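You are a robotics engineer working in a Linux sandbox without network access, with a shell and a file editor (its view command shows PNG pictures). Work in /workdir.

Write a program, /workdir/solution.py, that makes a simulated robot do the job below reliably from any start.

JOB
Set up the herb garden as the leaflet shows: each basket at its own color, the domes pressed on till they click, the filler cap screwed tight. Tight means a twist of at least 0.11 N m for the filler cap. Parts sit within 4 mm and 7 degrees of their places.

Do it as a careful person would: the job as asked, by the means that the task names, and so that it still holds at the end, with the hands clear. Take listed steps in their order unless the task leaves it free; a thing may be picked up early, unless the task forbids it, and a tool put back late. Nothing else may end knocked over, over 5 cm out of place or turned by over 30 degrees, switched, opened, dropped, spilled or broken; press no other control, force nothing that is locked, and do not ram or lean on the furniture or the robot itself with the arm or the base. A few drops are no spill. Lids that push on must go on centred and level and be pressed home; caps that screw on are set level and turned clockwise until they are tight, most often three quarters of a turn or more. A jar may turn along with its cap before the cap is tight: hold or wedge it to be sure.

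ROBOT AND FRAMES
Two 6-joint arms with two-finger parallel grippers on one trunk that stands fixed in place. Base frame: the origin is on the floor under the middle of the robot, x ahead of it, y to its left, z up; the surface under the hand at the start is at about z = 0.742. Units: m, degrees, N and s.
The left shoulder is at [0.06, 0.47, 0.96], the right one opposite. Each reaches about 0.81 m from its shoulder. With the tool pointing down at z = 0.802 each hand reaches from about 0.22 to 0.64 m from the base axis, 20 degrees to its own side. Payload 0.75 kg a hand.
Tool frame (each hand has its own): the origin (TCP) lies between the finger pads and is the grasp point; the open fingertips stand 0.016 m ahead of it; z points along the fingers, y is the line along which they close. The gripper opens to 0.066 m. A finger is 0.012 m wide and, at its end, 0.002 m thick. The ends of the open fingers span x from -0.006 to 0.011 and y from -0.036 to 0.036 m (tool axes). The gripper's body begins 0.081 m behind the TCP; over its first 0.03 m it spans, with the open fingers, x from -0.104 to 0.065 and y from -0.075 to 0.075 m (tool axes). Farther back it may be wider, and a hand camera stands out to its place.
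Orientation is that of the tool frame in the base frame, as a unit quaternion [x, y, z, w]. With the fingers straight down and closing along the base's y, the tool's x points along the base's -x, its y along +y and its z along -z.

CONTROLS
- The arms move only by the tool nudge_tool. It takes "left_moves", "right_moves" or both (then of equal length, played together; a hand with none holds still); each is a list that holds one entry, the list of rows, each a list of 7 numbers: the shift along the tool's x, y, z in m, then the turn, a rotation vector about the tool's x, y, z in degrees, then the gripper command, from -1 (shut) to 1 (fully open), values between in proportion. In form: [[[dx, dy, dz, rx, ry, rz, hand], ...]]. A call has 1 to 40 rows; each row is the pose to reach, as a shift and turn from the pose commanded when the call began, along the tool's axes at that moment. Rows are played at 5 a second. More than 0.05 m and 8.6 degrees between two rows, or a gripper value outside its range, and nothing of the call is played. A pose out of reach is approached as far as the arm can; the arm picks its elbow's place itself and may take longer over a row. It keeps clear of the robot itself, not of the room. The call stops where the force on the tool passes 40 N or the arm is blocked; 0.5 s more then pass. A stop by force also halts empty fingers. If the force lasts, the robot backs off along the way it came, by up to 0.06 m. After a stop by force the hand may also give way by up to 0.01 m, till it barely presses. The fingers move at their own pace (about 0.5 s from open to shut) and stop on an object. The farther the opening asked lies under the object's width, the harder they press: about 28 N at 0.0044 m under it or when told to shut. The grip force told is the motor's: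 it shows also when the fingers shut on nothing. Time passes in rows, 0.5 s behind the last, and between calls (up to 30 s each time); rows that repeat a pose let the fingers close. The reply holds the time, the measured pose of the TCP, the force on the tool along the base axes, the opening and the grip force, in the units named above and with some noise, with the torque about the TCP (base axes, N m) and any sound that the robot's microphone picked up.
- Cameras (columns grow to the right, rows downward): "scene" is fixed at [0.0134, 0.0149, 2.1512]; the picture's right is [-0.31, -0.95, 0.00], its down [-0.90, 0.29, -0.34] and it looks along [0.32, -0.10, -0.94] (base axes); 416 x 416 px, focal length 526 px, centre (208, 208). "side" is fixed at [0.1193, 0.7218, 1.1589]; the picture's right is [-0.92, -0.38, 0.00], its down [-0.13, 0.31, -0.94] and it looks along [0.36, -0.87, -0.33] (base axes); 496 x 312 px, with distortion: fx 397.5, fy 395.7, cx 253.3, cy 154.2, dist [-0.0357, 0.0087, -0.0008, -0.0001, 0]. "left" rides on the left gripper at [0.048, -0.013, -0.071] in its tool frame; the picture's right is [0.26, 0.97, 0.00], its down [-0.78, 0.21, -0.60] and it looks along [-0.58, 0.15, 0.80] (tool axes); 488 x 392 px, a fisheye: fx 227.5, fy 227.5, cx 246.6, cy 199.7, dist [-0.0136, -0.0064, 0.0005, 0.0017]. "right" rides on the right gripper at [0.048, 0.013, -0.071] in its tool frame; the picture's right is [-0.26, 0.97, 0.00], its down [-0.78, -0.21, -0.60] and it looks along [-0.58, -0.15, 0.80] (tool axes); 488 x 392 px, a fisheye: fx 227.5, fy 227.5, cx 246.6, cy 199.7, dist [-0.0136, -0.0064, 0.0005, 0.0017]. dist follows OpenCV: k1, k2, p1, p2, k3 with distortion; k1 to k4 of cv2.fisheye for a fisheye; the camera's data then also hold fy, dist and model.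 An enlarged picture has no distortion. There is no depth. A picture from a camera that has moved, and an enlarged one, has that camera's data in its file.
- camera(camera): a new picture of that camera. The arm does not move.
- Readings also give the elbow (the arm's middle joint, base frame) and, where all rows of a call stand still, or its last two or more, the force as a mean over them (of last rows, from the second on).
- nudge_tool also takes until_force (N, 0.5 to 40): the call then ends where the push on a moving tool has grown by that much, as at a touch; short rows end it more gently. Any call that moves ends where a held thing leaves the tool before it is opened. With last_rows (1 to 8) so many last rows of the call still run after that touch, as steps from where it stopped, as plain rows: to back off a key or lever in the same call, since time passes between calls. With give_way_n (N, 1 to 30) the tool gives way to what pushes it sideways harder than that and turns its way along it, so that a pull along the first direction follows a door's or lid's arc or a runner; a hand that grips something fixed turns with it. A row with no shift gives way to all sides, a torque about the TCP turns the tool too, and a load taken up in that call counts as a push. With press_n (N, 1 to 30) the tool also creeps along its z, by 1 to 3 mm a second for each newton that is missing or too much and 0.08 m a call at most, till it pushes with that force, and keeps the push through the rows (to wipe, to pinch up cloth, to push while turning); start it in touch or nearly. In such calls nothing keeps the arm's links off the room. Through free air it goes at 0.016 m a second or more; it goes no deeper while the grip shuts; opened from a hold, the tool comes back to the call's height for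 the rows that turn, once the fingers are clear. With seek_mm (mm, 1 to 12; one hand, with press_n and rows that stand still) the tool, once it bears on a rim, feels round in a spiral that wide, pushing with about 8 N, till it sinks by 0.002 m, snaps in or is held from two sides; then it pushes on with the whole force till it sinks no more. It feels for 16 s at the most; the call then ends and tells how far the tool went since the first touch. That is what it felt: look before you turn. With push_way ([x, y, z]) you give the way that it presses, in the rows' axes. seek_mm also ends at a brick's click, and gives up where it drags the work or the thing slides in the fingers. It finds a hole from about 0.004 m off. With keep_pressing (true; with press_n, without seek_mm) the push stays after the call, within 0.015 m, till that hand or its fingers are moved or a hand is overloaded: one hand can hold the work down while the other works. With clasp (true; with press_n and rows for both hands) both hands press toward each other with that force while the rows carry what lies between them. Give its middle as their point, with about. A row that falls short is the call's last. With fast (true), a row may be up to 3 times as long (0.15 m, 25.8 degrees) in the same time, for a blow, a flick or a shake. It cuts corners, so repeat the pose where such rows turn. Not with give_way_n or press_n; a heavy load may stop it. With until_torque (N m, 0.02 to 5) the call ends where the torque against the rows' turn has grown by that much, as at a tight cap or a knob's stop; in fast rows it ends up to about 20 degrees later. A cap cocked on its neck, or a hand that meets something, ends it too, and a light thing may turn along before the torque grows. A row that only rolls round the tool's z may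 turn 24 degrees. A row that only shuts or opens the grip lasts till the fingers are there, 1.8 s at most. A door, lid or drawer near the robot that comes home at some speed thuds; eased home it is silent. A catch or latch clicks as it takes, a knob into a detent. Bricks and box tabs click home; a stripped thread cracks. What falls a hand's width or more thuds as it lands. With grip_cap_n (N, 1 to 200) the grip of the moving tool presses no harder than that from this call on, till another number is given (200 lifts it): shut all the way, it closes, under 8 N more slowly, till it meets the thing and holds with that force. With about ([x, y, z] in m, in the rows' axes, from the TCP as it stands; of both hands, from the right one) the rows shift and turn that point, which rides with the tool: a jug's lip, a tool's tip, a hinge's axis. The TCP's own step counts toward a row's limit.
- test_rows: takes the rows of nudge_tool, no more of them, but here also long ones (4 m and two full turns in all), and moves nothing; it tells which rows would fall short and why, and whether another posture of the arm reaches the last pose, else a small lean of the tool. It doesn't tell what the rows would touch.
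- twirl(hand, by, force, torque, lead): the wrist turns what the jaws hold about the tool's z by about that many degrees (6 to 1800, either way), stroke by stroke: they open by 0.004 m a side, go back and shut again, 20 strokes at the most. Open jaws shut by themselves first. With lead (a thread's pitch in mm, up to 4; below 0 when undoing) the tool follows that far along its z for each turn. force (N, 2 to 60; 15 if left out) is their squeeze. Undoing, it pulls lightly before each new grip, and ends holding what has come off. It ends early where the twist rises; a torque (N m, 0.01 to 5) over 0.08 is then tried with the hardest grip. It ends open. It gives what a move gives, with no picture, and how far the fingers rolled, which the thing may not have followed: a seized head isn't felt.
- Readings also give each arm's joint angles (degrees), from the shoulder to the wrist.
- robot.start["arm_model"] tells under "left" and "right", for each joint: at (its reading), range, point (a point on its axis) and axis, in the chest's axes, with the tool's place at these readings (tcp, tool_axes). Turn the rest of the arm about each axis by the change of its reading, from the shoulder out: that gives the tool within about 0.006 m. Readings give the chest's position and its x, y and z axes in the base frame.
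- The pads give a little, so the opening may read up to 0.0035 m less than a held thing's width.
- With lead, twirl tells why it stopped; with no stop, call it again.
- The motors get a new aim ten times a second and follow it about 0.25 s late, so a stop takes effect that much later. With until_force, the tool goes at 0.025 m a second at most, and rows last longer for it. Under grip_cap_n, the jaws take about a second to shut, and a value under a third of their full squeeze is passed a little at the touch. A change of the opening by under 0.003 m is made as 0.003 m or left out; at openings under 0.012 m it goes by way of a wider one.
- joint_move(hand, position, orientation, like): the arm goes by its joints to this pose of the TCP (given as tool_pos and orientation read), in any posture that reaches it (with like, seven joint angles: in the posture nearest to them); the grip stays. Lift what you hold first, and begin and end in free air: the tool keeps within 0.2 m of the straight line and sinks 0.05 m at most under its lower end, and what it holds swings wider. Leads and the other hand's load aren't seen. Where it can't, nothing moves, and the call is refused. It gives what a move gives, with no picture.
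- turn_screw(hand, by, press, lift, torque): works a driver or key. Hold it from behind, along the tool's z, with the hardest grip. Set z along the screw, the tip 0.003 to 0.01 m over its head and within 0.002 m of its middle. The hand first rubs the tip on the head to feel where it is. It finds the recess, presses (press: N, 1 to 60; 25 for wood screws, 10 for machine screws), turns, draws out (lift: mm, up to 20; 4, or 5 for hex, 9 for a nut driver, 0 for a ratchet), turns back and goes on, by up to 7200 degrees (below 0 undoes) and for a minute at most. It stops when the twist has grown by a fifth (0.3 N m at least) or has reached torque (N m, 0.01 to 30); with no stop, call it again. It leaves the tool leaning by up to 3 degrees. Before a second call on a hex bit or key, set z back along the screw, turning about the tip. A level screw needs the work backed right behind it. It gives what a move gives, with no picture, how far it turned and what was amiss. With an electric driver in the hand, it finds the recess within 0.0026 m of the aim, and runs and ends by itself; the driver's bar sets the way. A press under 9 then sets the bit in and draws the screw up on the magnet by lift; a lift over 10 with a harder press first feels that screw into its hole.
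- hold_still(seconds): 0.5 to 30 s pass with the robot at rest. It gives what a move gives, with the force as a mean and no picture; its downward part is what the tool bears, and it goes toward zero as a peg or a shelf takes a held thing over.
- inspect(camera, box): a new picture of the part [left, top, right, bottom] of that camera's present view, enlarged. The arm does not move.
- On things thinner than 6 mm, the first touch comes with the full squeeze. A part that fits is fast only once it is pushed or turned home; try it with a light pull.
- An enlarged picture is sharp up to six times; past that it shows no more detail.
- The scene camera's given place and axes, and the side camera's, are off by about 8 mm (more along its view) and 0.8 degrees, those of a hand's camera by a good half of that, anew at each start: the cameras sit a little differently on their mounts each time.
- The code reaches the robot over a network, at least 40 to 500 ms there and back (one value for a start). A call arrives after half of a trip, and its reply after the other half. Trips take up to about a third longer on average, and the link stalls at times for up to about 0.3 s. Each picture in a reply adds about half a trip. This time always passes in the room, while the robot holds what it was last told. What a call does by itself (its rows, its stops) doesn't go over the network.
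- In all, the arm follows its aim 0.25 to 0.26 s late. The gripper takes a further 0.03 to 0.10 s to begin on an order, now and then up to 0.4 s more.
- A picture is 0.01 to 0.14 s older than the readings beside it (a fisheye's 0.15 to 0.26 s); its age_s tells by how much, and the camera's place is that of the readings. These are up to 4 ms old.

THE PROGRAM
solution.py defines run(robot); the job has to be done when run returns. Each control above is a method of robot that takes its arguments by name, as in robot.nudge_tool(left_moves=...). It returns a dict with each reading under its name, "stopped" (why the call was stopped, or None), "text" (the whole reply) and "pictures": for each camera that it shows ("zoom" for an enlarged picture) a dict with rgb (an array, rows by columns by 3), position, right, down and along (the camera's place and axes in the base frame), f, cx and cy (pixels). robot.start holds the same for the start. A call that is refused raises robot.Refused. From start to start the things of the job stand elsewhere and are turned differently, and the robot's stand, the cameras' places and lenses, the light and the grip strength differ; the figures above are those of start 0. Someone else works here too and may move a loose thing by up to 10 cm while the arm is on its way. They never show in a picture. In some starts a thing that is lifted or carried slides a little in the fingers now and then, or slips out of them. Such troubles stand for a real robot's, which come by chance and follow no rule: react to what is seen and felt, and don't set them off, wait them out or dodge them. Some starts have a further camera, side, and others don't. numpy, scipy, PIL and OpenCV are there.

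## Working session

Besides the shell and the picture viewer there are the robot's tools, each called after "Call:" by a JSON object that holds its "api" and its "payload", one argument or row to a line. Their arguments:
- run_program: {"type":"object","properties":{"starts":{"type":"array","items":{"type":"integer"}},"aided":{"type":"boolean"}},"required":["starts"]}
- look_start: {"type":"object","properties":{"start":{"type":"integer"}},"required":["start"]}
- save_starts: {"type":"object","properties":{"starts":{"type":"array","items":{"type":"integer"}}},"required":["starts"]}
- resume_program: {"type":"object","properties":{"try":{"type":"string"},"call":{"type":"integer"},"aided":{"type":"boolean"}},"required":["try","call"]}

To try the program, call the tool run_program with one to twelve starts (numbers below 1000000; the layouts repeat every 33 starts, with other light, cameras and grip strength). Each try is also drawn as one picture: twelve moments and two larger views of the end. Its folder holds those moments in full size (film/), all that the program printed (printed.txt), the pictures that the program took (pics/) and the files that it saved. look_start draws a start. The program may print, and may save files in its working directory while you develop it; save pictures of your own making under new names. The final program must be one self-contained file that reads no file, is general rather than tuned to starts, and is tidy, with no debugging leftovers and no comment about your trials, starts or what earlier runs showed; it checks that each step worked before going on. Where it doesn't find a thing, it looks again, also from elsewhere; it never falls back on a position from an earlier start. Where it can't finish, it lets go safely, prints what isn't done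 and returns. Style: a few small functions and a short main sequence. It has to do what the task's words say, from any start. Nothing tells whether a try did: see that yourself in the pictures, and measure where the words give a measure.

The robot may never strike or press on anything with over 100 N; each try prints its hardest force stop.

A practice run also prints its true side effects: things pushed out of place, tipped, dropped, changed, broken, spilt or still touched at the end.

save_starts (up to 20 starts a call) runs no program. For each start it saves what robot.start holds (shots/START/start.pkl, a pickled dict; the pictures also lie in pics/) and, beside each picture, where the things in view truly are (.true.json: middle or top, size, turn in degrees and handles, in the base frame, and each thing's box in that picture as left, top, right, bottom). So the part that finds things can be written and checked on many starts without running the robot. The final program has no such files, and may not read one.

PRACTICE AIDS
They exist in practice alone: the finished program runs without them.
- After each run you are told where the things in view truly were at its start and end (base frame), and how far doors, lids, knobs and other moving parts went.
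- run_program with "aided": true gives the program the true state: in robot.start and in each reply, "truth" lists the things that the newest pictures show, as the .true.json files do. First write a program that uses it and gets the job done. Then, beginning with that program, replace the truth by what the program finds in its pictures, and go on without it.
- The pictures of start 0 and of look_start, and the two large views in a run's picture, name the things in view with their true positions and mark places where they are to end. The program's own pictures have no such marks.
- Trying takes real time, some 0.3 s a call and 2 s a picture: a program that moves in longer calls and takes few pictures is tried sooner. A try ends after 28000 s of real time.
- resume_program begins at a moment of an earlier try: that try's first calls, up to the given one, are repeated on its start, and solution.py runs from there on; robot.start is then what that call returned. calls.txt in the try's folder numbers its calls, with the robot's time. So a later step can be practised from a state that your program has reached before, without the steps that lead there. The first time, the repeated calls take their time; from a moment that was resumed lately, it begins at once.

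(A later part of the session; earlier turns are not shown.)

```bash
cd /workdir && cat src/g_belief.py src/i_arm.py src/j_bench.py
```

```text
# ---------------------------------------------------------------- where things are

class Belief:
    """Kalman filter over the poses of the parts, the cameras' mounts and the arms' errors."""

    def __init__(self):
        self.frames, self.cov = [], np.zeros((0, 0))

    def enter(self, frame):
        self.frames.append(frame)
        self.cov = np.pad(self.cov, (0, 6))
        return slice(len(self.cov) - 6, len(self.cov))

    def update(self, H, info, pull):
        gain = self.cov @ H.T @ np.linalg.inv(np.eye(len(H)) + info @ H @ self.cov @ H.T)
        self.cov -= gain @ info @ H @ self.cov
        self.cov = (self.cov + self.cov.T) / 2
        step = gain @ pull
        for frame in self.frames:
            frame.shift(step[frame.slot])


class Frame:
    """An uncertain pose within a parent frame."""

    def __init__(self, belief, parent, local, cov):
        self.belief, self.slot = belief, belief.enter(self)
        self.put(parent, local, cov)

    def put(self, parent, local, cov, keep=0.0):
        """Sets the pose anew, keeping only a share of what was known of it."""
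        self.parent, self.local = parent, local
        self.belief.cov[self.slot] *= keep
        self.belief.cov[:, self.slot] *= keep
        self.loosen((1 - keep ** 2) * cov)

    def loosen(self, cov):
        self.belief.cov[self.slot, self.slot] += cov

    def shift(self, step):
        self.local = moved(self.local, step)

    @property
    def T(self):
        return self.parent.T @ self.local if self.parent else self.local

    def motion(self):
        return carry(self.T)

    def slope(self):
        """How the frame moves in the base frame with each unknown of the filter."""
        H = self.parent.slope() if self.parent else np.zeros((6, len(self.belief.cov)))
        H[:, self.slot] = self.motion()
        return H

    def slope_in(self, other):
        """The same as seen from another frame, along this frame's own axes."""
        return carry(inv(self.T)) @ (self.slope() - other.slope())


class Joints(Frame):
    """The tool's pose from the shoulder. Its unknowns are the joints' zero errors, which leave the TCP
    in place at the home posture."""

    HOME = joints_for(pose((0.13, 0, -0.17), Y * np.pi))

    def __init__(self, belief, shoulder):
        super().__init__(belief, shoulder, pose(), np.diag(np.radians([0.9, 0.4, 0.4, 2.4, 2.4, 3.2]) ** 2))
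        self.read, self.zero = self.HOME, np.zeros(6)
        self.shift(0)

    def shift(self, step):
        self.zero = self.zero + step
        self.origin = pose((chain(self.HOME) - chain(self.HOME + self.zero))[6, :3, 3])
        self.local = self.origin @ chain(self.read + self.zero)[6]

    def motion(self):
        J = jacobian(chain(self.read + self.zero))
        J[:3] -= jacobian(chain(self.HOME + self.zero))[:3]
        return carry(pose(self.T[:3, 3])) @ J


def level(T, mm, degrees):
    """A spread given along the base's axes, in the axes of the pose T."""
    A = carry(pose(turn=T[:3, :3].T))
    return A @ spread(mm, degrees) @ A.T


class Part(Frame):
    """A thing of the kit. It has no parent while it is not known where it is. tried lists the grips used on it,
    missed the poses at which it was looked for in vain."""

    def __init__(self, belief, name, kind, colour):
        self.name, self.kind, self.colour = name, kind, colour
        self.tried, self.missed, self.lost_at = [], [], None
        super().__init__(belief, None, pose(), spread(0, 0))

    @property
    def located(self):
        return self.parent.located if isinstance(self.parent, Part) else self.parent is not None

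    @property
    def middle(self):
        return apply(self.T, self.kind.middle)

    def loosen(self, cov):
        free = np.r_[np.ones(5), not self.kind.round]
        super().loosen(cov * free * free[:, None])

    def attach(self, parent, mm, degrees, T=None):
        T = self.T if T is None else T
        self.put(parent, inv(parent.T) @ T, level(T, mm, degrees))

    def lose(self):
        self.lost_at = self.middle if self.located else self.lost_at
        self.put(None, pose(), spread(0, 0))

    def surprise(self):
        """How much speaks against a lost part being found at its present pose."""
        if self.lost_at is None:
            return 0
        again = sum(np.linalg.norm((T - self.T)[:3, 3]) < 0.015 and T[2, :3] @ self.T[2, :3] > 0.9 for T in self.missed)
        toppled = self.T[2, :3] @ self.kind.rests[0][2, :3] < 0.9
        return min(0.1 + np.linalg.norm(self.middle - self.lost_at), 0.4) + 0.1 * toppled + 0.2 * min(again, 2)

    def jolt(self):
        """How the part may move unnoticed: by sliding on the table, in the fingers or in its seat."""
        if not self.parent.parent:
            return level(self.T, (5, 5, 0.2), (0.2, 0.2, 4))
        if isinstance(self.parent, Part):
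            return spread((1.5, 1.5, 3), 3)
        A = carry(inv(self.local) @ pose(TIP))
        return A @ spread((3, 0.5, 4), (4, 12, 4)) @ A.T

    def slide(self, mm, degrees):
        """Allows for the part having slid on what it stands on."""
        self.loosen(level(self.T, (mm, mm, 0), (0, 0, degrees)))


class Trouble(Exception):
    """A step did not go as planned."""


class Link:
    """Calls the robot's controls and counts the clicks that it hears."""

    def __init__(self, robot):
        self.robot, self.start, self.clicks = robot, robot.start, 0

    def call(self, control, **arguments):
        try:
            reply = getattr(self.robot, control)(**arguments)
        except self.robot.Refused as refusal:
            raise Trouble(refusal) from refusal
        self.clicks += any(sound in reply['text'] for sound in ('click', 'snap'))
        return reply


class Camera(Frame):
    def __init__(self, link, name, belief, parent, local, cov):
        super().__init__(belief, parent, local, cov)
        self.link, self.name, self.fingers = link, name, Shape()

    def shoot(self):
        self.whole = View(self.link.call('camera', camera=self.name)['pictures'][self.name], self)
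        return self.whole

    def zoom(self, middle, half):
        """An enlarged picture of a square of the last whole one."""
        size = self.whole.size
        half = np.clip(half, size[0] / 12, size.min() / 2)
        middle = np.clip(middle, half, size - half)
        reply = self.link.call('inspect', camera=self.name, box=np.r_[middle - half, middle + half].astype(int).tolist())
        return View(reply['pictures']['zoom'], self, self.whole)


# ---------------------------------------------------------------- moving an arm

PLAY, SPAN = spread(0.35, 0.1), 0.588
STIFFNESS = np.array([150, 265, 227, 80, 80, 30])
# A joint rests behind its command by so many degrees: in any case, for each N m of weight,
# for the way that it last turned, and for that way and each N m. The spreads of these follow.
LAG = np.radians([(0, 0, 0.17, 0), (-0.16, -0.12, 0.2, 0.085), (0, -0.09, 0.42, 0), (0, -0.5, 0.15, 0),
                  (0, -0.24, 0.2, 0), (0, 0, 0.2, 0)])
LAG_SPREAD = np.radians([(0.03, 0, 0.06, 0), (0.1, 0.02, 0.1, 0.02), (0.1, 0.02, 0.12, 0), (0.05, 0.1, 0.06, 0),
                         (0.05, 0.1, 0.06, 0), (0.05, 0, 0.06, 0)])


class Arm:
    def __init__(self, link, name, belief):
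        self.link, self.name, self.side = link, name, 1 if name == 'left' else -1
        self.foot = pose((0.06, 0.47 * self.side, 0.96))
        self.home = pose((0.21, 0.58 * self.side, 1.08), Z * 0.6 * self.side) @ pose(turn=Y * np.pi)
        self.shoulder = Frame(belief, None, self.foot, spread(1, (0.1, 0.1, 0)))
        self.joints = Joints(belief, self.shoulder)
        self.tool = Frame(belief, self.joints, pose(), PLAY)
        self.command, self.opening, self.squeeze, self.load, self.hold, self.gaze = None, OPEN, 200, None, None, None
        self.read(link.start)
        self.mount = inv(self.foot @ chain(self.joints.read)[6]) @ View(link.start['pictures'][name], None).given
        self.camera = Camera(link, name, belief, self.tool, self.mount, spread((3, 3.5, 7), 0.25))
        self.lag, self.lag_cov = LAG.T.flatten(), np.diag(LAG_SPREAD.T.flatten() ** 2)

    def read(self, reply):
        turn = Rotation.from_quat(reply[self.name + '_orientation']).as_matrix()
        self.note(pose(reply[self.name + '_tool_pos'], turn))
        self.width, self.angles = reply[self.name + '_grip_width'], reply[self.name + '_joint angles']
        self.push, self.torque = reply[self.name + '_wrist_force'][2], -turn[:, 2] @ reply[self.name + '_torque']

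    def note(self, T):
        """Takes in the tool's pose as the motors tell it."""
        q = joints_for(inv(self.foot) @ T)
        keep = np.exp(-np.linalg.norm(q - self.joints.read) ** 2 / 0.5)
        self.tool.put(self.joints, moved(pose(), keep * twist(self.tool.local)), PLAY, keep)
        self.joints.read = q
        self.joints.shift(0)

    @property
    def holding(self):
        return self.load is not None and self.width > 6 * MM

    def shoot(self):
        view = self.camera.shoot()
        self.note(view.given @ inv(self.mount))
        self.camera.fingers = finger_shape(round(self.width / MM))
        return view

    def aim(self, T):
        """The joint readings at which the tool truly is at the pose T."""
        return joints_for(inv(self.shoulder.T @ self.joints.origin) @ T @ inv(self.tool.local)) - self.joints.zero

    def reached(self, q):
        return self.shoulder.T @ self.joints.origin @ chain(q + self.joints.zero)[6] @ self.tool.local

    def lifted(self, T, height, span):
        """The pose T lifted, and drawn in till the wrist is within the span from the shoulder."""
        wrist = apply(raised(T, height), -HAND * Z) - self.shoulder.T[:3, 3] - self.joints.origin[:3, 3]
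        excess = np.hypot(*wrist[:2]) - np.sqrt(max(span ** 2 - wrist[2] ** 2, 0.01))
        return pose(np.r_[-unit(wrist[:2]) * max(excess, 0), height]) @ T

    def ascent(self, T, height, span=SPAN):
        """Joint readings along the way up from the pose T, as far as the arm can go."""
        poses = [self.lifted(T, h, max(SPAN, 0.603 - h / 3)) for h in np.linspace(0, height, int(height / 0.015) + 2)]
        path = self.aim(np.array(poses + [self.lifted(T, height, span)] * (span < SPAN)))
        if not within_limits(path[0]):
            raise Trouble('it is out of reach')
        return path[np.logical_and.accumulate(within_limits(path))]

    def above(self, T, height):
        return self.reached(self.ascent(T, height)[-1])

    def reset(self):
        """Makes the commanded pose known, which all rows are reckoned from."""
        T = self.foot @ chain(self.ascent(self.tool.T, 0.015)[-1])[6]
        self.read(self.link.call('joint_move', hand=self.name, position=T[:3, 3].tolist(), like=list(self.angles),
                                 orientation=Rotation.from_matrix(T[:3, :3]).as_quat().tolist()))
        self.command = joints_for(inv(self.foot) @ T)

    def play(self, commands):
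        """Sends joint commands as rows."""
        self.gaze = None
        for first in range(0, len(commands), 40):
            start, batch = inv(chain(self.command)[6]), commands[first:first + 40]
            rows = [[*twist(start @ chain(q)[6]) / (1, 1, 1, DEG, DEG, DEG), 2 * self.opening / OPEN - 1] for q in batch]
            reply = self.link.call('nudge_tool', grip_cap_n=self.squeeze, **{self.name + '_moves': [np.array(rows).tolist()]})
            self.read(reply)
            self.command = self.joints.read if reply['stopped'] else batch[-1]
            if reply['stopped']:
                raise Trouble(reply['stopped'])

    def follow(self, path, pace, push=None):
        """Moves along joint readings, leading each joint by its lag. A move that may touch something
        is given a push: the force in N with which it bears down."""
        commands, last = [self.command], self.joints.read
        lift = (self.load.kind.weight if self.load else 0) - (push or 0)
        for q in path:
            frames, way = chain(q), np.tanh((q - last) * len(path) / (0.05 * DEG))
            load = weight(frames)
            terms = np.hstack([np.diag(term) for term in (np.ones(6), load, way, way * np.abs(load))])
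            lead = terms @ self.lag + lift * jacobian(frames)[2] / STIFFNESS
            commands += [last + lead, q + lead]
            last = q
        self.play(timed(np.array(commands), pace))
        if push is None:
            self.learn(terms, np.abs(way) > 0.7, last - self.joints.read, np.linalg.norm(last - commands[0]))

    def learn(self, terms, driven, miss, stride):
        """Improves the lags from where a move through free air has ended."""
        back = np.linalg.pinv(jacobian(chain(self.joints.read)), 0.01)
        scatter = back @ spread((0.6, 0.6, 1), 0.12) @ back.T + (0.06 * DEG) ** 2 * np.eye(6)
        self.lag_cov[:6, :6] += min(0.05 + stride, 0.6) * scatter
        H = terms[driven]
        gain = self.lag_cov @ H.T @ np.linalg.inv(H @ self.lag_cov @ H.T + scatter[driven][:, driven])
        self.lag += gain @ np.clip(miss[driven], -DEG, DEG)
        self.lag_cov -= gain @ H @ self.lag_cov

    def line(self, T, push=None):
        start = self.tool.T
        step = twist(inv(start) @ T)
        count = int(max(np.linalg.norm(step[:3]) / 0.012, np.linalg.norm(step[3:]) / 0.1)) + 1
        path = self.aim(np.array([moved(start, step * (k + 1) / count) for k in range(count)]))
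        if not within_limits(path).all():
            raise Trouble('it is out of reach')
        self.follow(path, 0.5, push)

    def rise(self, height):
        path = self.ascent(self.tool.T, height)
        self.follow(path[len(path) > 1:], 0.5, push=0)

    def grip(self, opening, squeeze=200):
        self.opening, self.squeeze = min(opening, OPEN), squeeze
        self.play([self.command] * 3)


def timed(path, pace):
    """Rows along a path of joint commands that start and end gently and keep to the limits of a row."""
    poses = [chain(q)[6] for q in path]
    steps = np.array([twist(inv(a) @ b) for a, b in zip(poses, poses[1:])])
    lengths = np.max([np.linalg.norm(steps[:, :3], axis=1) / 0.042, np.linalg.norm(steps[:, 3:], axis=1) / (8 * DEG),
                      np.abs(np.diff(path, axis=0)).max(1) / (12 * DEG)], 0)
    count = int(lengths.sum() / pace) + 3
    speeds = np.minimum(np.minimum(np.arange(count) + 1, count - np.arange(count)) / 3, 1)
    marks = np.r_[np.cumsum(speeds) / speeds.sum(), 1] * lengths.sum()
    return np.column_stack([np.interp(marks, np.r_[0, np.cumsum(lengths)], joint) for joint in path.T])


# ---------------------------------------------------------------- the work place

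BASKETS = ('blue', 'green', 'orange', 'purple', 'yellow')


class Bench:
    """The arms, the cameras and all that is known of the things on the table."""

    def __init__(self, robot):
        self.link, self.belief = link, belief = Link(robot), Belief()
        self.table = Frame(belief, None, pose(0.742 * Z), spread((0, 0, 8), (0.1, 0.1, 0)))
        self.scene = Camera(link, 'scene', belief, None, View(robot.start['pictures']['scene'], None).given,
                            spread((6, 6, 12), 0.6))
        self.arms = [Arm(link, name, belief) for name in ('left', 'right')]
        self.parts, self.top, self.clutter = [], np.zeros(CELLS, np.uint8), np.zeros(CELLS, bool)
        self.leaflet, self.tank = self.add('leaflet', LEAFLET, 'white'), self.add('tank', TANK, 'white')
        self.deck, self.lamp = self.add('deck', DECK, 'dark'), self.add('lamp', LAMP, 'white')
        self.post = self.add('post', POST, 'grey')
        self.baskets = {colour: self.add(colour + ' basket', BASKET, colour) for colour in BASKETS}
        self.cap, self.pump = self.add('filler cap', CAP, 'blue'), self.add('pump', PUMP, 'dark')
        self.sponges = [self.add('sponge', SPONGE, 'brown') for _ in HOLES]
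        self.domes = [self.add('dome', DOME, 'clear') for _ in HOLES]
        for arm in self.arms:
            view, fingers = View(robot.start['pictures'][arm.name], arm.camera), finger_shape(round(arm.width / MM))
            self.accept(Fit(view, arm.tool, lambda T: fingers.edges, inv(arm.mount), self.doubt(view, arm.tool)))

    def add(self, name, kind, colour):
        self.parts.append(Part(self.belief, name, kind, colour))
        return self.parts[-1]

    def other(self, arm):
        return self.arms[1 - self.arms.index(arm)]

    def known(self, *but):
        return [part for part in self.parts if part.located and part not in but]

    def squash(self, part):
        """How a soft part is pressed flat by the fingers that hold it."""
        for arm in self.arms:
            if arm.load is part and part.kind.soft:
                across, share = part.local[1, :3], np.clip(1 - (arm.width + 0.7 * MM) / arm.hold.width, 0, 0.25)
                return pose(turn=np.eye(3) - share * np.outer(across, across))
        return pose()

    def edges(self, view, part, T):
        """The edge points of a part that can be seen when T is its pose in the camera."""
        shape, T = part.kind.shape, T @ self.squash(part)
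        eye = np.linalg.inv(T)[:3, 3]
        edges = shape.seen_from(eye)
        edges = edges[view.shows(view.project(apply(T, edges[:, :3])))]
        screens = [(other.kind.shape, inv(other.T) @ view.T @ T, -0.3 * MM) for other in self.known(part)]
        screens += [(shape, pose(), -0.15 * MM), (view.camera.fingers, view.camera.local @ view.aim @ T, 0.8 * MM)]
        screens += [(gripper_shape(round(arm.width / MM)), inv(arm.tool.T) @ view.T @ T, MM)
                    for arm in self.arms if arm.camera is not view.camera]
        for screen, U, margin in screens:
            edges = edges[~screen.hides(apply(U, edges[:, :3]), apply(U, eye), margin)]
        return turned(self.squash(part), edges)

    def doubt(self, view, frame):
        """Covariance of a frame's pose in the camera."""
        H = frame.slope_in(view.camera)
        return H @ self.belief.cov @ H.T + spread(0.3, 0.2)

    def fit(self, view, part):
        return Fit(view, part, lambda T: self.edges(view, part, T), inv(view.T) @ part.T, self.doubt(view, part))

    def accept(self, fit, least=0.55):
        if fit.share > least:
            step = twist(inv(fit.frame.T) @ fit.view.T @ fit.T)
            trust = np.linalg.inv(np.eye(6) + fit.info @ slack(fit.T, fit.middle))
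            self.belief.update(fit.frame.slope_in(fit.view.camera), trust @ fit.info, trust @ (fit.pull + fit.info @ step))
        return fit.share > least

    def observe(self, view, part):
        """Follows a part in a picture. Where its outline fits poorly, it may have slid or been knocked."""
        fit = self.fit(view, part)
        if fit.count > 25 and fit.share < 0.85:
            other = wide_fit(view, part, lambda T: self.edges(view, part, T), self.doubt(view, part) + part.jolt(), 8)
            if other.count > 25 and other.share > 0.7 and other.merit > fit.merit + 0.03:
                part.loosen(part.jolt())
                fit = other
        jump = np.linalg.norm(apply(view.T @ fit.T, fit.middle) - apply(part.T, fit.middle))
        return self.accept(fit, min(0.55 + 0.05 * jump / MM, 0.72)) and fit.count >= 20

    def orient(self, view, parts):
        """Finds a group of parts all at once, where the group's pose in the camera is far from sure."""
        def edges_at(T):
            return np.vstack([turned(U, self.edges(view, part, T @ U)) for part, U in layout])
        layout, cov = [(part, inv(parts[0].T) @ part.T) for part in parts], self.belief.cov.copy()
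        found = self.accept(wide_fit(view, parts[0], edges_at, self.doubt(view, parts[0]), 50), 0.6)
        self.belief.cov += 0.03 * (cov - self.belief.cov)
        return found

    def find(self, views, parts):
        """Looks for these parts all over the table, as far as the pictures of one camera show it."""
        chart, fits = TableMap(views, self.table, self.known()), []
        for part in parts:
            best, least = None, 0.9
            for score, T in chart.candidates(part, self.known(), self.clutter)[:6]:
                part.attach(self.table, (4, 4, 0.1), (0.1, 0.1, 5), self.table.T @ T)
                fit = self.fit(max(views, key=lambda view: view.margin(apply(part.T, part.kind.shape.corners()))), part)
                if fit.share > 0.5 and score + fit.share - part.surprise() > least:
                    best, least = (T, fit), score + fit.share - part.surprise()
            part.put(None, pose(), spread(0, 0))
            if best:
                part.attach(self.table, (100, 100, 0.1), (0.1, 0.1, 20), self.table.T @ best[0])
                fits.append(best[1])
        for fit in fits:
            self.accept(fit, 0)

    def overview(self):
        """Enlarged pictures of the whole table from the scene camera."""
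        whole = self.scene.shoot()
        ground = whole.pixels([(x, y, 0.74) for x in np.linspace(0.25, 0.7, 5) for y in np.linspace(-0.6, 0.45, 10)])
        middles = np.unique(np.clip(np.round(4 * ground / whole.size), 1, 3), axis=0) * whole.size / 4
        return [self.scene.zoom(middle, whole.size[0] / 4) for middle in middles]

    def map_table(self, views):
        """Notes where things show that are not of the kit, and the rest of the table's top."""
        chart = TableMap(views, self.table, self.known())
        self.clutter = chart.seen & ~chart.bare & ~ndimage.binary_dilation(chart.shadows(self.known()), iterations=5)
        self.top = chart.top * ~ndimage.binary_opening(self.clutter, np.ones((9, 9)))

    def room(self, points, things):
        """How far points are from the table, the robot's base plate and these shapes at their poses."""
        gaps = np.minimum(points[..., 2] - self.table.T[2, 3], BASE_PLATE.distance(points) - 0.005)
        low, high = points.reshape(-1, 3).min(0) - 0.03, points.reshape(-1, 3).max(0) + 0.03
        for shape, T in things:
            corners = apply(T, shape.corners())
            if (corners.max(0) > low).all() and (corners.min(0) < high).all():
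                gaps = np.minimum(gaps, shape.distance(apply(inv(T), points)))
        return gaps

    def things(self, *but):
        return [(part.kind.shape, part.T) for part in self.known(*but) if part.parent not in but]

    def hand_room(self, tools, width, things):
        """Room around the gripper at these poses; more is asked for the farther from the fingertips."""
        dots = gripper_dots(width)
        return (self.room(spread_out(tools, dots), things) - 0.04 * (TIP[2] - dots[:, 2])).min(-1)


def slack(T, middle):
    """What a single picture cannot tell of a part whose pose in the camera is T, about the middle of what it shows."""
    sight = apply(T, middle)
    far, A = np.linalg.norm(sight), carry(pose(middle, T[:3, :3].T @ rot(cross(Z, unit(sight)))))
    return A @ spread((0.1 + 0.4 * far, 0.1 + 0.4 * far, 2 * far + 6 * far ** 2), (1.2 * far, 1.2 * far, 0.2 * far)) @ A.T


def turned(T, edges):
    return np.column_stack([apply(T, edges[:, :3]), edges[:, 3:6] @ T[:3, :3].T, edges[:, 6:9] @ T[:3, :3].T, edges[:, 9]])


def spread_out(poses, points):
    return points @ poses[..., :3, :3].swapaxes(-1, -2) + poses[..., None, :3, 3]
```

```bash
cd /workdir && cat src/k_plan.py src/l_look.py src/dev.py
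```

```text
# ---------------------------------------------------------------- choosing grips and ways

def strain(arm, tools):
    """How awkward these tool poses are for the arm; infinite where it cannot work there."""
    waist, shoulder, elbow, forearm, wrist, roll = np.moveaxis(arm.aim(tools), -1, 0) / DEG
    able = ((np.abs(waist) < 120) & (shoulder < 69.7) & (elbow > 25) & (elbow < 165) & (np.abs(forearm) < 140)
            & (wrist > 18) & (wrist < 120) & (np.abs(roll) < 163))
    cost = ((np.maximum(60 - elbow, 0) / 12) ** 2 + (np.maximum(40 - wrist, 0) / 15) ** 2
            + (np.maximum(shoulder - 63, 0) / 3) ** 2 + (forearm / 100) ** 2 + (roll / 200) ** 2)
    return np.where(able, cost, np.inf)


def hold_costs(bench, tools, rise):
    """Cost for each arm of working at these tool poses and of rising from them."""
    tilt = np.arccos(np.clip(-tools[..., 2, 2], -1, 1)) / DEG
    sight = np.arccos(np.clip(-tools[..., 2, :3] @ (-0.58, 0, 0.8), -1, 1)) / DEG
    cost = 6 * np.tanh((tilt / 50) ** 2) + (np.maximum(sight - 65, 0) / 12) ** 2
    return np.array([cost + (strain(arm, tools) + strain(arm, raised(tools, rise))) / 2 for arm in bench.arms])


def options(bench, part, T, rise, grips=None, obstacles=()):
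    """Tool poses, by grip and turn, for the part at the pose T, and their costs for each arm."""
    grips = grips or part.kind.grips
    tools = T @ part.kind.alike @ np.array([grip.T for grip in grips])[:, None]
    costs, things = hold_costs(bench, tools, rise), bench.things(part) + list(obstacles)
    for i, grip in enumerate(grips):
        able = np.isfinite(costs[:, i]).any(0)
        if able.any():
            room = bench.hand_room(tools[i, able], grip.width + SPARE, things)
            costs[:, i, able] += np.where(room > -4 * MM, 4 * np.exp(-room.clip(-4 * MM) / (3 * MM)), np.inf)
            costs[:, i] += grip.cost + part.tried.count(grip)
    return tools, costs


def cheapest(costs):
    return np.unravel_index(costs.argmin(), costs.shape)


def stopovers(bench, part):
    """Poses where the part could be put down for a new grip: on the table, the deck also on the tank's rim."""
    inside = cv2.erode(bench.top * ~bench.clutter, np.ones((21, 21)))
    poses = [T @ part.kind.rests[0] for T in turns(1 if part.kind.round else 16)]
    places = np.array([pose((x, y, 0)) for x in np.arange(0.24, 0.62, 0.025) for y in np.arange(-0.5, 0.45, 0.025)])
    poses = (places[:, None] @ poses).reshape(-1, 4, 4)
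    poses = list(bench.table.T @ poses[covers(inside, spread_out(poses, 0.8 * part.kind.shape.dots[::7])).all(1)])
    if part is bench.deck:
        poses += [bench.tank.T @ pose((x * MM, 0, RIM * MM), turn * DEG * Z)
                  for x in range(-105, 106, 15) for turn in (-30, -15, 0, 15, 30) if abs(x) > 15]
    return np.array(poses)


def overhang(part):
    """How far a part has to be drawn out from under the robot's base plate before it can be lifted."""
    return max(BASE_PLATE.corners()[:, 0].max() + 0.012 - apply(part.T, part.kind.shape.corners())[:, 0].min(), 0)


def plan(bench, part, goal):
    """Arm, grip and the tool's pose on the part for taking it, and a stopover if that grip cannot bring it to its goal."""
    tools, taking = options(bench, part, part.T, 0.03)
    taking = np.maximum(taking, hold_costs(bench, pose(overhang(part) * X) @ tools, 0.03))
    leaving = options(bench, part, goal, part.kind.depth + 0.01)[1].min(2)
    costs, stop = taking + leaving[..., None], None
    if costs.min() > 9:
        poses = stopovers(bench, part)
        holds = part.kind.alike[::3 if part.kind.round else 1] @ np.array([grip.T for grip in part.kind.grips])[:, None]
        between = np.array([hold_costs(bench, poses[:, None] @ hold, 0.03).min(2) for hold in holds]).transpose(2, 1, 0)
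        rough = (taking.min(2) + between).min((1, 2)) + (between + leaving).min((1, 2))
        free = (poses[i] for i in np.argsort(rough) if rough[i] + 5 < costs.min() and has_room(bench, part, poses[i]))
        for T in islice(free, 12 if part.kind.round else 60):
            between = options(bench, part, T, 0.03)[1].min(2)
            total = taking + between[..., None] + (between + leaving).min() + 5
            if total.min() < costs.min():
                costs, stop = total, T
    if np.isinf(costs.min()):
        raise Trouble('no grip reaches both the part and its place')
    arm, grip, turn = cheapest(costs)
    return bench.arms[arm], part.kind.grips[grip], inv(part.T) @ tools[grip, turn], stop


def free_place(bench, arm):
    """A pose on the table at which the arm can put down what it holds."""
    part, index = arm.load, bench.arms.index(arm)
    poses = stopovers(bench, part)
    costs = hold_costs(bench, poses[:, None] @ part.kind.alike @ arm.hold.T, 0.03)[index].min(1)
    for T in poses[np.argsort(costs)[:np.isfinite(costs).sum()]]:
        if has_room(bench, part, T) and np.isfinite(options(bench, part, T, 0.03, [arm.hold])[1][index].min()):
            return T
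    raise Trouble('there is no place to put it down')


def has_room(bench, part, T):
    shape, things = part.kind.shape, bench.things(part) + [(BASE_PLATE, pose(-0.05 * Z))]
    if T[2, 3] > bench.table.T[2, 3] + 0.05:
        return True
    return all(min(other.distance(apply(inv(U) @ T, shape.dots)).min(), shape.distance(apply(inv(T) @ U, other.dots)).min())
               > 0.012 for other, U in things)


def way_room(bench, arm, path):
    tools, things = np.array([arm.reached(q) for q in path]), bench.things(arm.load)
    room = bench.hand_room(tools, max(arm.width, arm.opening), things)
    if arm.load:
        room = np.minimum(room, bench.room(spread_out(tools @ arm.load.local, arm.load.kind.shape.dots), things).min(1))
    return room


def travel(bench, arm, goal):
    """Takes the tool through free air to a pose: up, across and down."""
    start, best = arm.tool.T, (np.inf, None)
    for height, span in product((0, 0.03, 0.06, 0.1, 0.15, 0.2), (0.588, 0.5, 0.42)):
        up, down = [arm.ascent(T, max(start[2, 3], goal[2, 3]) + height - T[2, 3], span) for T in (start, goal)]
        across = np.linspace(up[-1], down[-1], int(np.abs(up[-1] - down[-1]).max() / (4 * DEG)) + 2)
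        path = np.vstack([up, across, down[::-1]])
        path = path[1:][np.abs(np.diff(path, axis=0)).max(1) > 1e-6]
        if len(path) == 0:
            return
        room, places = way_room(bench, arm, np.vstack([up[0], path])), np.array([arm.reached(q) for q in path])
        ends = [gap + 0.3 * np.linalg.norm((places - T)[:, :2, 3], axis=1) - MM
                for gap, T in ((min(room[0], 0), start), (room[-1], goal))]
        lack = (np.minimum(np.min(ends, 0), 0.022) - room[1:]).max()
        best = min(best, (lack, path), key=lambda pair: pair[0])
        if lack < 0:
            break
    if best[0] > 0.015:
        raise Trouble('there is no free way')
    arm.follow(best[1], 1)


def parked(arm):
    return np.linalg.norm((arm.tool.T - arm.home)[:3, 3]) < 0.03


def call_up(bench, arm):
    """Clears the way for this arm."""
    for other in bench.arms:
        if other is not arm and not parked(other):
            travel(bench, other, other.home)


# ---------------------------------------------------------------- looking around

def views(bench, arm, spots):
    """Pictures with a target before the fingers, from those spots that the arm can get to. A spot is the target,
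    the heading from the way out from the shoulder, the tool's tilt and its distance."""
    if not any(other.load for other in bench.arms):
        call_up(bench, arm)
    for target, heading, tilt, distance in spots:
        out = target - arm.foot[:3, 3]
        T = pose(target, Z * (np.arctan2(out[1], out[0]) + arm.side * heading * DEG)) @ pose(turn=Y * (180 - tilt) * DEG)
        T = arm.lifted(T @ pose(distance * np.array([0.2, 0, -1])), 0, 0.56)
        if within_limits(arm.aim(T), 3 * DEG) and bench.hand_room(T, OPEN, bench.things()) > 0.02:
            arm.opening = OPEN
            travel(bench, arm, T)
            yield arm.shoot()


def calibrate(bench, arm):
    """Learns the arm's errors from views of the parts in several postures."""
    parts, oriented = bench.known(bench.leaflet), False
    if not parts:
        raise Trouble('the scene camera does not show the parts')
    far = parts[0].T[:3, 3]
    near = np.array([0.38, 0.3 * arm.side, far[2]])
    for view in views(bench, arm, ((far, 0, 0, 0.24), (near, 0, 0, 0.2), (near, 70, -15, 0.16), (far, 50, 20, 0.2),
                                   (far, -30, 25, 0.18))):
        oriented = oriented or bench.orient(view, parts)
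        for part in bench.known():
            if oriented and np.linalg.norm((part.T - view.T)[:3, 3]) < 0.42:
                bench.observe(view, part)
    if not oriented:
        raise Trouble(f'the {arm.name} camera does not show the parts')


def sweep(bench, parts):
    """Looks over the table with the hands' cameras till all of these parts are found."""
    places = ((0.3, 0.58), (0.55, 0.55), (0.6, 0.25), (0.45, 0.05), (0.24, 0.15), (0.26, 0.35))
    pictures = (view for arm in bench.arms[::-1] for view in views(
        bench, arm, [(np.array([x, y * arm.side, bench.table.T[2, 3]]), 0, -10, 0.24) for x, y in places]))
    while (missing := [part for part in parts if not part.located]) and (view := next(pictures, None)):
        bench.find([view], missing)
    if missing:
        raise Trouble('no camera shows the ' + ' or the '.join(part.name for part in missing))


def look_around(bench):
    for arm in bench.arms:
        arm.reset()
        arm.rise(max(1.03 - arm.tool.T[2, 3], 0.01))
    call_up(bench, None)
    overview = bench.overview()
    bench.find(overview, bench.parts)
    for arm in bench.arms:
        calibrate(bench, arm)
    sweep(bench, [part for part in bench.parts if part is not bench.leaflet])
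    bench.map_table(overview)


def seen_in(bench, view, parts):
    return [part for part in dict.fromkeys(parts) if bench.observe(view, part)]


def look(bench, arm, *parts):
    """Takes a picture with the hand's camera; returns those of the parts that it finds there."""
    return seen_in(bench, arm.shoot(), parts)


def look_on(bench, arm, target, radius):
    """Sets the free hand to watch a place from the side."""
    for view in islice(views(bench, arm, [(target, heading, 60, 0.32) for heading in (-45, -25, 0)]), 1):
        arm.gaze = view.around(target, radius)


def garden(bench):
    """The tank and all that is built on it."""
    parts = [bench.tank]
    for holder in parts:
        parts += [part for part in bench.parts if part.parent is holder]
    return parts


def from_above(bench, part, radius):
    """An enlarged picture of what lies around the part, with both arms out of the way."""
    call_up(bench, None)
    return bench.scene.zoom(*bench.scene.shoot().around(part.middle, radius))


def find_garden(bench):
    """Makes sure of where the garden stands; it may have been pushed."""
    view, parts = from_above(bench, bench.tank, 0.3), garden(bench)
    if not seen_in(bench, view, [part for part in parts if part in (bench.tank, bench.deck)]):
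        bench.tank.slide(50, 15)
        if not bench.orient(view, parts):
            raise Trouble('the tank does not show')


def shows(bench, part):
    """Looks at a part of the garden from several sides and tells whether it is there."""
    arm = min(bench.arms, key=lambda arm: np.linalg.norm(part.middle - arm.foot[:3, 3]))
    seen = [part in seen_in(bench, view, garden(bench))
            for view in views(bench, arm, [(part.middle, heading, 35, 0.09) for heading in (-35, 0, 35)])]
    return 2 * sum(seen) > len(seen)


def label_colours(bench):
    """The colours of the deck's labels, hole by hole."""
    def hue(logs):
        return unit(logs - logs.mean(-1, keepdims=True))
    view = from_above(bench, bench.deck, 0.2)
    bench.observe(view, bench.deck)
    spots = np.array([[(x + u, v, DECK_TOP) for u in range(-18, 19, 2) for v in range(-49, -39)] for x, _ in HOLES])
    labels = hue(np.log(view.sample(view.pixels(apply(bench.deck.T, spots * MM))).mean(1) + 8))
    baskets = hue(np.array([(COLOURS[name][0], 0, COLOURS[name][1]) for name in bench.baskets]))
    return [list(bench.baskets)[k] for k in linear_sum_assignment(labels @ baskets.T, maximize=True)[1]]


import pickle as _pickle, time as _time
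np.set_printoptions(precision=2, suppress=True, linewidth=220)
_LOG = open('dev.txt', 'w', buffering=1); _NOW = {'t': 0, 'n': 0, 'p': 0}
def log(*a): print('%4d %4.0f p%d' % (_NOW['n'], _NOW['t'], _NOW['p']), *a, file=_LOG)
class Recorder:
    """dev only: logs every call and reply"""
    def __init__(self, robot):
        self._r = robot; self.start = robot.start; self.Refused = robot.Refused
        self._f = open('log.pkl', 'wb')
        _pickle.dump(('start', {}, robot.start), self._f)
    def __getattr__(self, name):
        def call(**kw):
            r = getattr(self._r, name)(**kw)
            _NOW['n'] += 1; _NOW['t'] = r.get('t', _NOW['t']); _NOW['p'] += bool(r.get('pictures')); _NOW['r'] = r
            if r.get('truth'): _NOW['truth'] = r['truth']
            _pickle.dump((name, kw, r), self._f); self._f.flush()
            if not r.get('pictures'):
                for l in r['text'].split('\n'):
                    if l and not l.startswith(('t:', 'left_', 'right_', 'chest', 'left joints', 'right joints')): log('   TEXT', l)
            return r
        return call
_U6 = np.array([MM] * 3 + [DEG] * 3); _FITS = open('fits.pkl', 'wb')
def _wrap(owner, name, after):
    f = owner[name] if isinstance(owner, dict) else getattr(owner, name)
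    def g(*a, **k):
        r = f(*a, **k); after(r, *a, **k); return r
    owner.__setitem__(name, g) if isinstance(owner, dict) else setattr(owner, name, g)
_accept = Bench.accept
def _acc(bench, r, *a):
    name = getattr(r.frame, 'name', '-')
    if r.count:
        log('   fit', r.view.camera.name, name, '%.2f' % r.share, r.count, 'm %.2f' % r.merit, (twist(inv(r.frame.T) @ r.view.T @ r.T) / _U6).round(1))
        _pickle.dump((r.view.number, name, r.share, r.pixels, r.found), _FITS); _FITS.flush()
    return _accept(bench, r, *a)
Bench.accept = _acc
_wrap(View, '__init__', lambda r, v, *a: setattr(v, 'number', _NOW['p']))
_wrap(Arm, 'line', lambda r, arm, T, *a, **k: log('   line', arm.name, 'miss', (arm.tool.T - T)[:3, 3] / MM, rotvec(arm.tool.T @ inv(T)) / DEG, 'F', _NOW['r'][arm.name + '_wrist_force'], 'w %.1f' % (arm.width / MM), a, k))
_wrap(globals(), 'travel', lambda r, b, arm, T: log('   travel', arm.name, T[:3, 3], 'miss', (arm.tool.T - T)[:3, 3] / MM, 'q', (arm.joints.read / DEG).round()))
_wrap(globals(), 'plan', lambda r, b, part, goal: log('PLAN', part.name, part.T[:2, 3], r[0].name, 'tilt %.0f' % (np.arctan2(-(part.T @ r[2])[2, 0], -(part.T @ r[2])[2, 2]) / DEG), 'width', r[1].width, 'stop', None if r[3] is None else r[3][:2, 3]))
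_wrap(globals(), 'lower', lambda r, b, arm, T, h, *a: log(' LOWER %.0f' % (h / MM), 'beside %.1f above %.1f' % (r[0] / MM, r[1] / MM), (twist(inv(T) @ arm.load.T) / _U6).round(1), a))
_wrap(globals(), 'install', lambda r, b, part, seat: r and log('PLACED', part.name, (twist(inv(seat.T) @ part.T) / _U6).round(1)))
_wrap(Trouble, '__init__', lambda r, t, *a: log('TROUBLE', *a))
_wrap(Arm, 'follow', lambda r, arm, *a, **k: k.get('push') == 4 and log('   twist %.2f F' % arm.torque, _NOW['r'][arm.name + '_wrist_force'], 'z %.1f w %.1f' % (arm.tool.T[2, 3] / MM, arm.width / MM)))
_wrap(globals(), 'stroke', lambda r, arm, cap, *a: log(' STROKE', np.int32(r), (twist(cap.local) / _U6).round(1)))
_wrap(globals(), 'label_colours', lambda r, b: log('LABELS', r))
_wrap(globals(), 'find_again', lambda r, b, part, *a: log('FOUND', part.name, getattr(part.parent, 'name', 'table'), part.middle, part.T[2, :3]))
_wrap(Arm, 'grip', lambda r, arm, *a: log('   grip', a, 'w %.1f' % (arm.width / MM), _NOW['r'][arm.name + '_grasp_force']))
def _state(r, b, *a):
    for arm in b.arms: log('ARM', arm.name, arm.joints.zero / DEG, np.sqrt(np.diag(b.belief.cov)[arm.joints.slot]) / DEG, twist(inv(arm.foot) @ arm.shoulder.T) / _U6)
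    log('table', twist(b.table.T) / _U6, 'missing', [p.name for p in b.parts if not p.parent])
    _pickle.dump([(p.name, p.T if p.parent else None) for p in b.parts], open('found.pkl', 'wb'))
_wrap(globals(), 'look_around', _state)
_OBS = open('obs.pkl', 'wb'); _ob = Bench.observe
def _observe(b, view, part):
    d = dict(p=view.number, part=b.parts.index(part), name=part.name, cam=view.camera.name, held=any(a.load is part for a in b.arms), doubt=b.doubt(view, part), jolt=part.jolt(), guess=inv(view.T) @ part.T,
             width=([round(a.width / MM) for a in b.arms if a.camera is view.camera] + [66])[0], local=view.camera.local.copy())
    ok = _ob(b, view, part); d.update(ok=ok, poses=[np.float32(inv(view.T) @ p.T) if p.located else None for p in b.parts], camT=view.T); _pickle.dump(d, _OBS); _OBS.flush(); return ok
Bench.observe = _observe
import copy as _copy
_STATES = open('states.pkl', 'wb')
def _save(b):
    F = b.belief.frames; plain = lambda o: {k: _copy.deepcopy(v) for k, v in vars(o).items() if isinstance(v, (np.ndarray, float, int))}
    _pickle.dump((_NOW['n'], dict(frames=[(F.index(f.parent) if f.parent else None, plain(f)) for f in F], cov=b.belief.cov,
                 arms=[plain(a) for a in b.arms], top=np.packbits(b.top), clutter=np.packbits(b.clutter))), _STATES); _STATES.flush()
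def _load(robot, folder, call):
    start = robot.start; robot.start = _pickle.load(open(folder + '/log.pkl', 'rb'))[2]
    b = Bench(robot); F = b.belief.frames; f = open(folder + '/states.pkl', 'rb'); n = -1
    while n != call: n, s = _pickle.load(f)
    for fr, (p, d) in zip(F, s['frames']): vars(fr).update(d); fr.parent = None if p is None else F[p]
    for a, d in zip(b.arms, s['arms']): vars(a).update({k: v for k, v in d.items() if k == 'command' or np.shape(v) == np.shape(getattr(a, k, None))})
    b.belief.cov = s['cov']; b.top = np.unpackbits(s['top']).reshape(b.top.shape)
    b.clutter = np.unpackbits(s.get('clutter', 0 * s['top'])).reshape(b.top.shape) > 0
    return b
_attempt0 = attempt
def attempt(work, bench, *a):
    _save(bench); log('STEP', a[0].name); return _attempt0(work, bench, *a)
_run = run
def run(robot):
    t = _time.process_time()
    try: _run(Recorder(robot))
    finally: log('END cpu %.0f' % (_time.process_time() - t))
```

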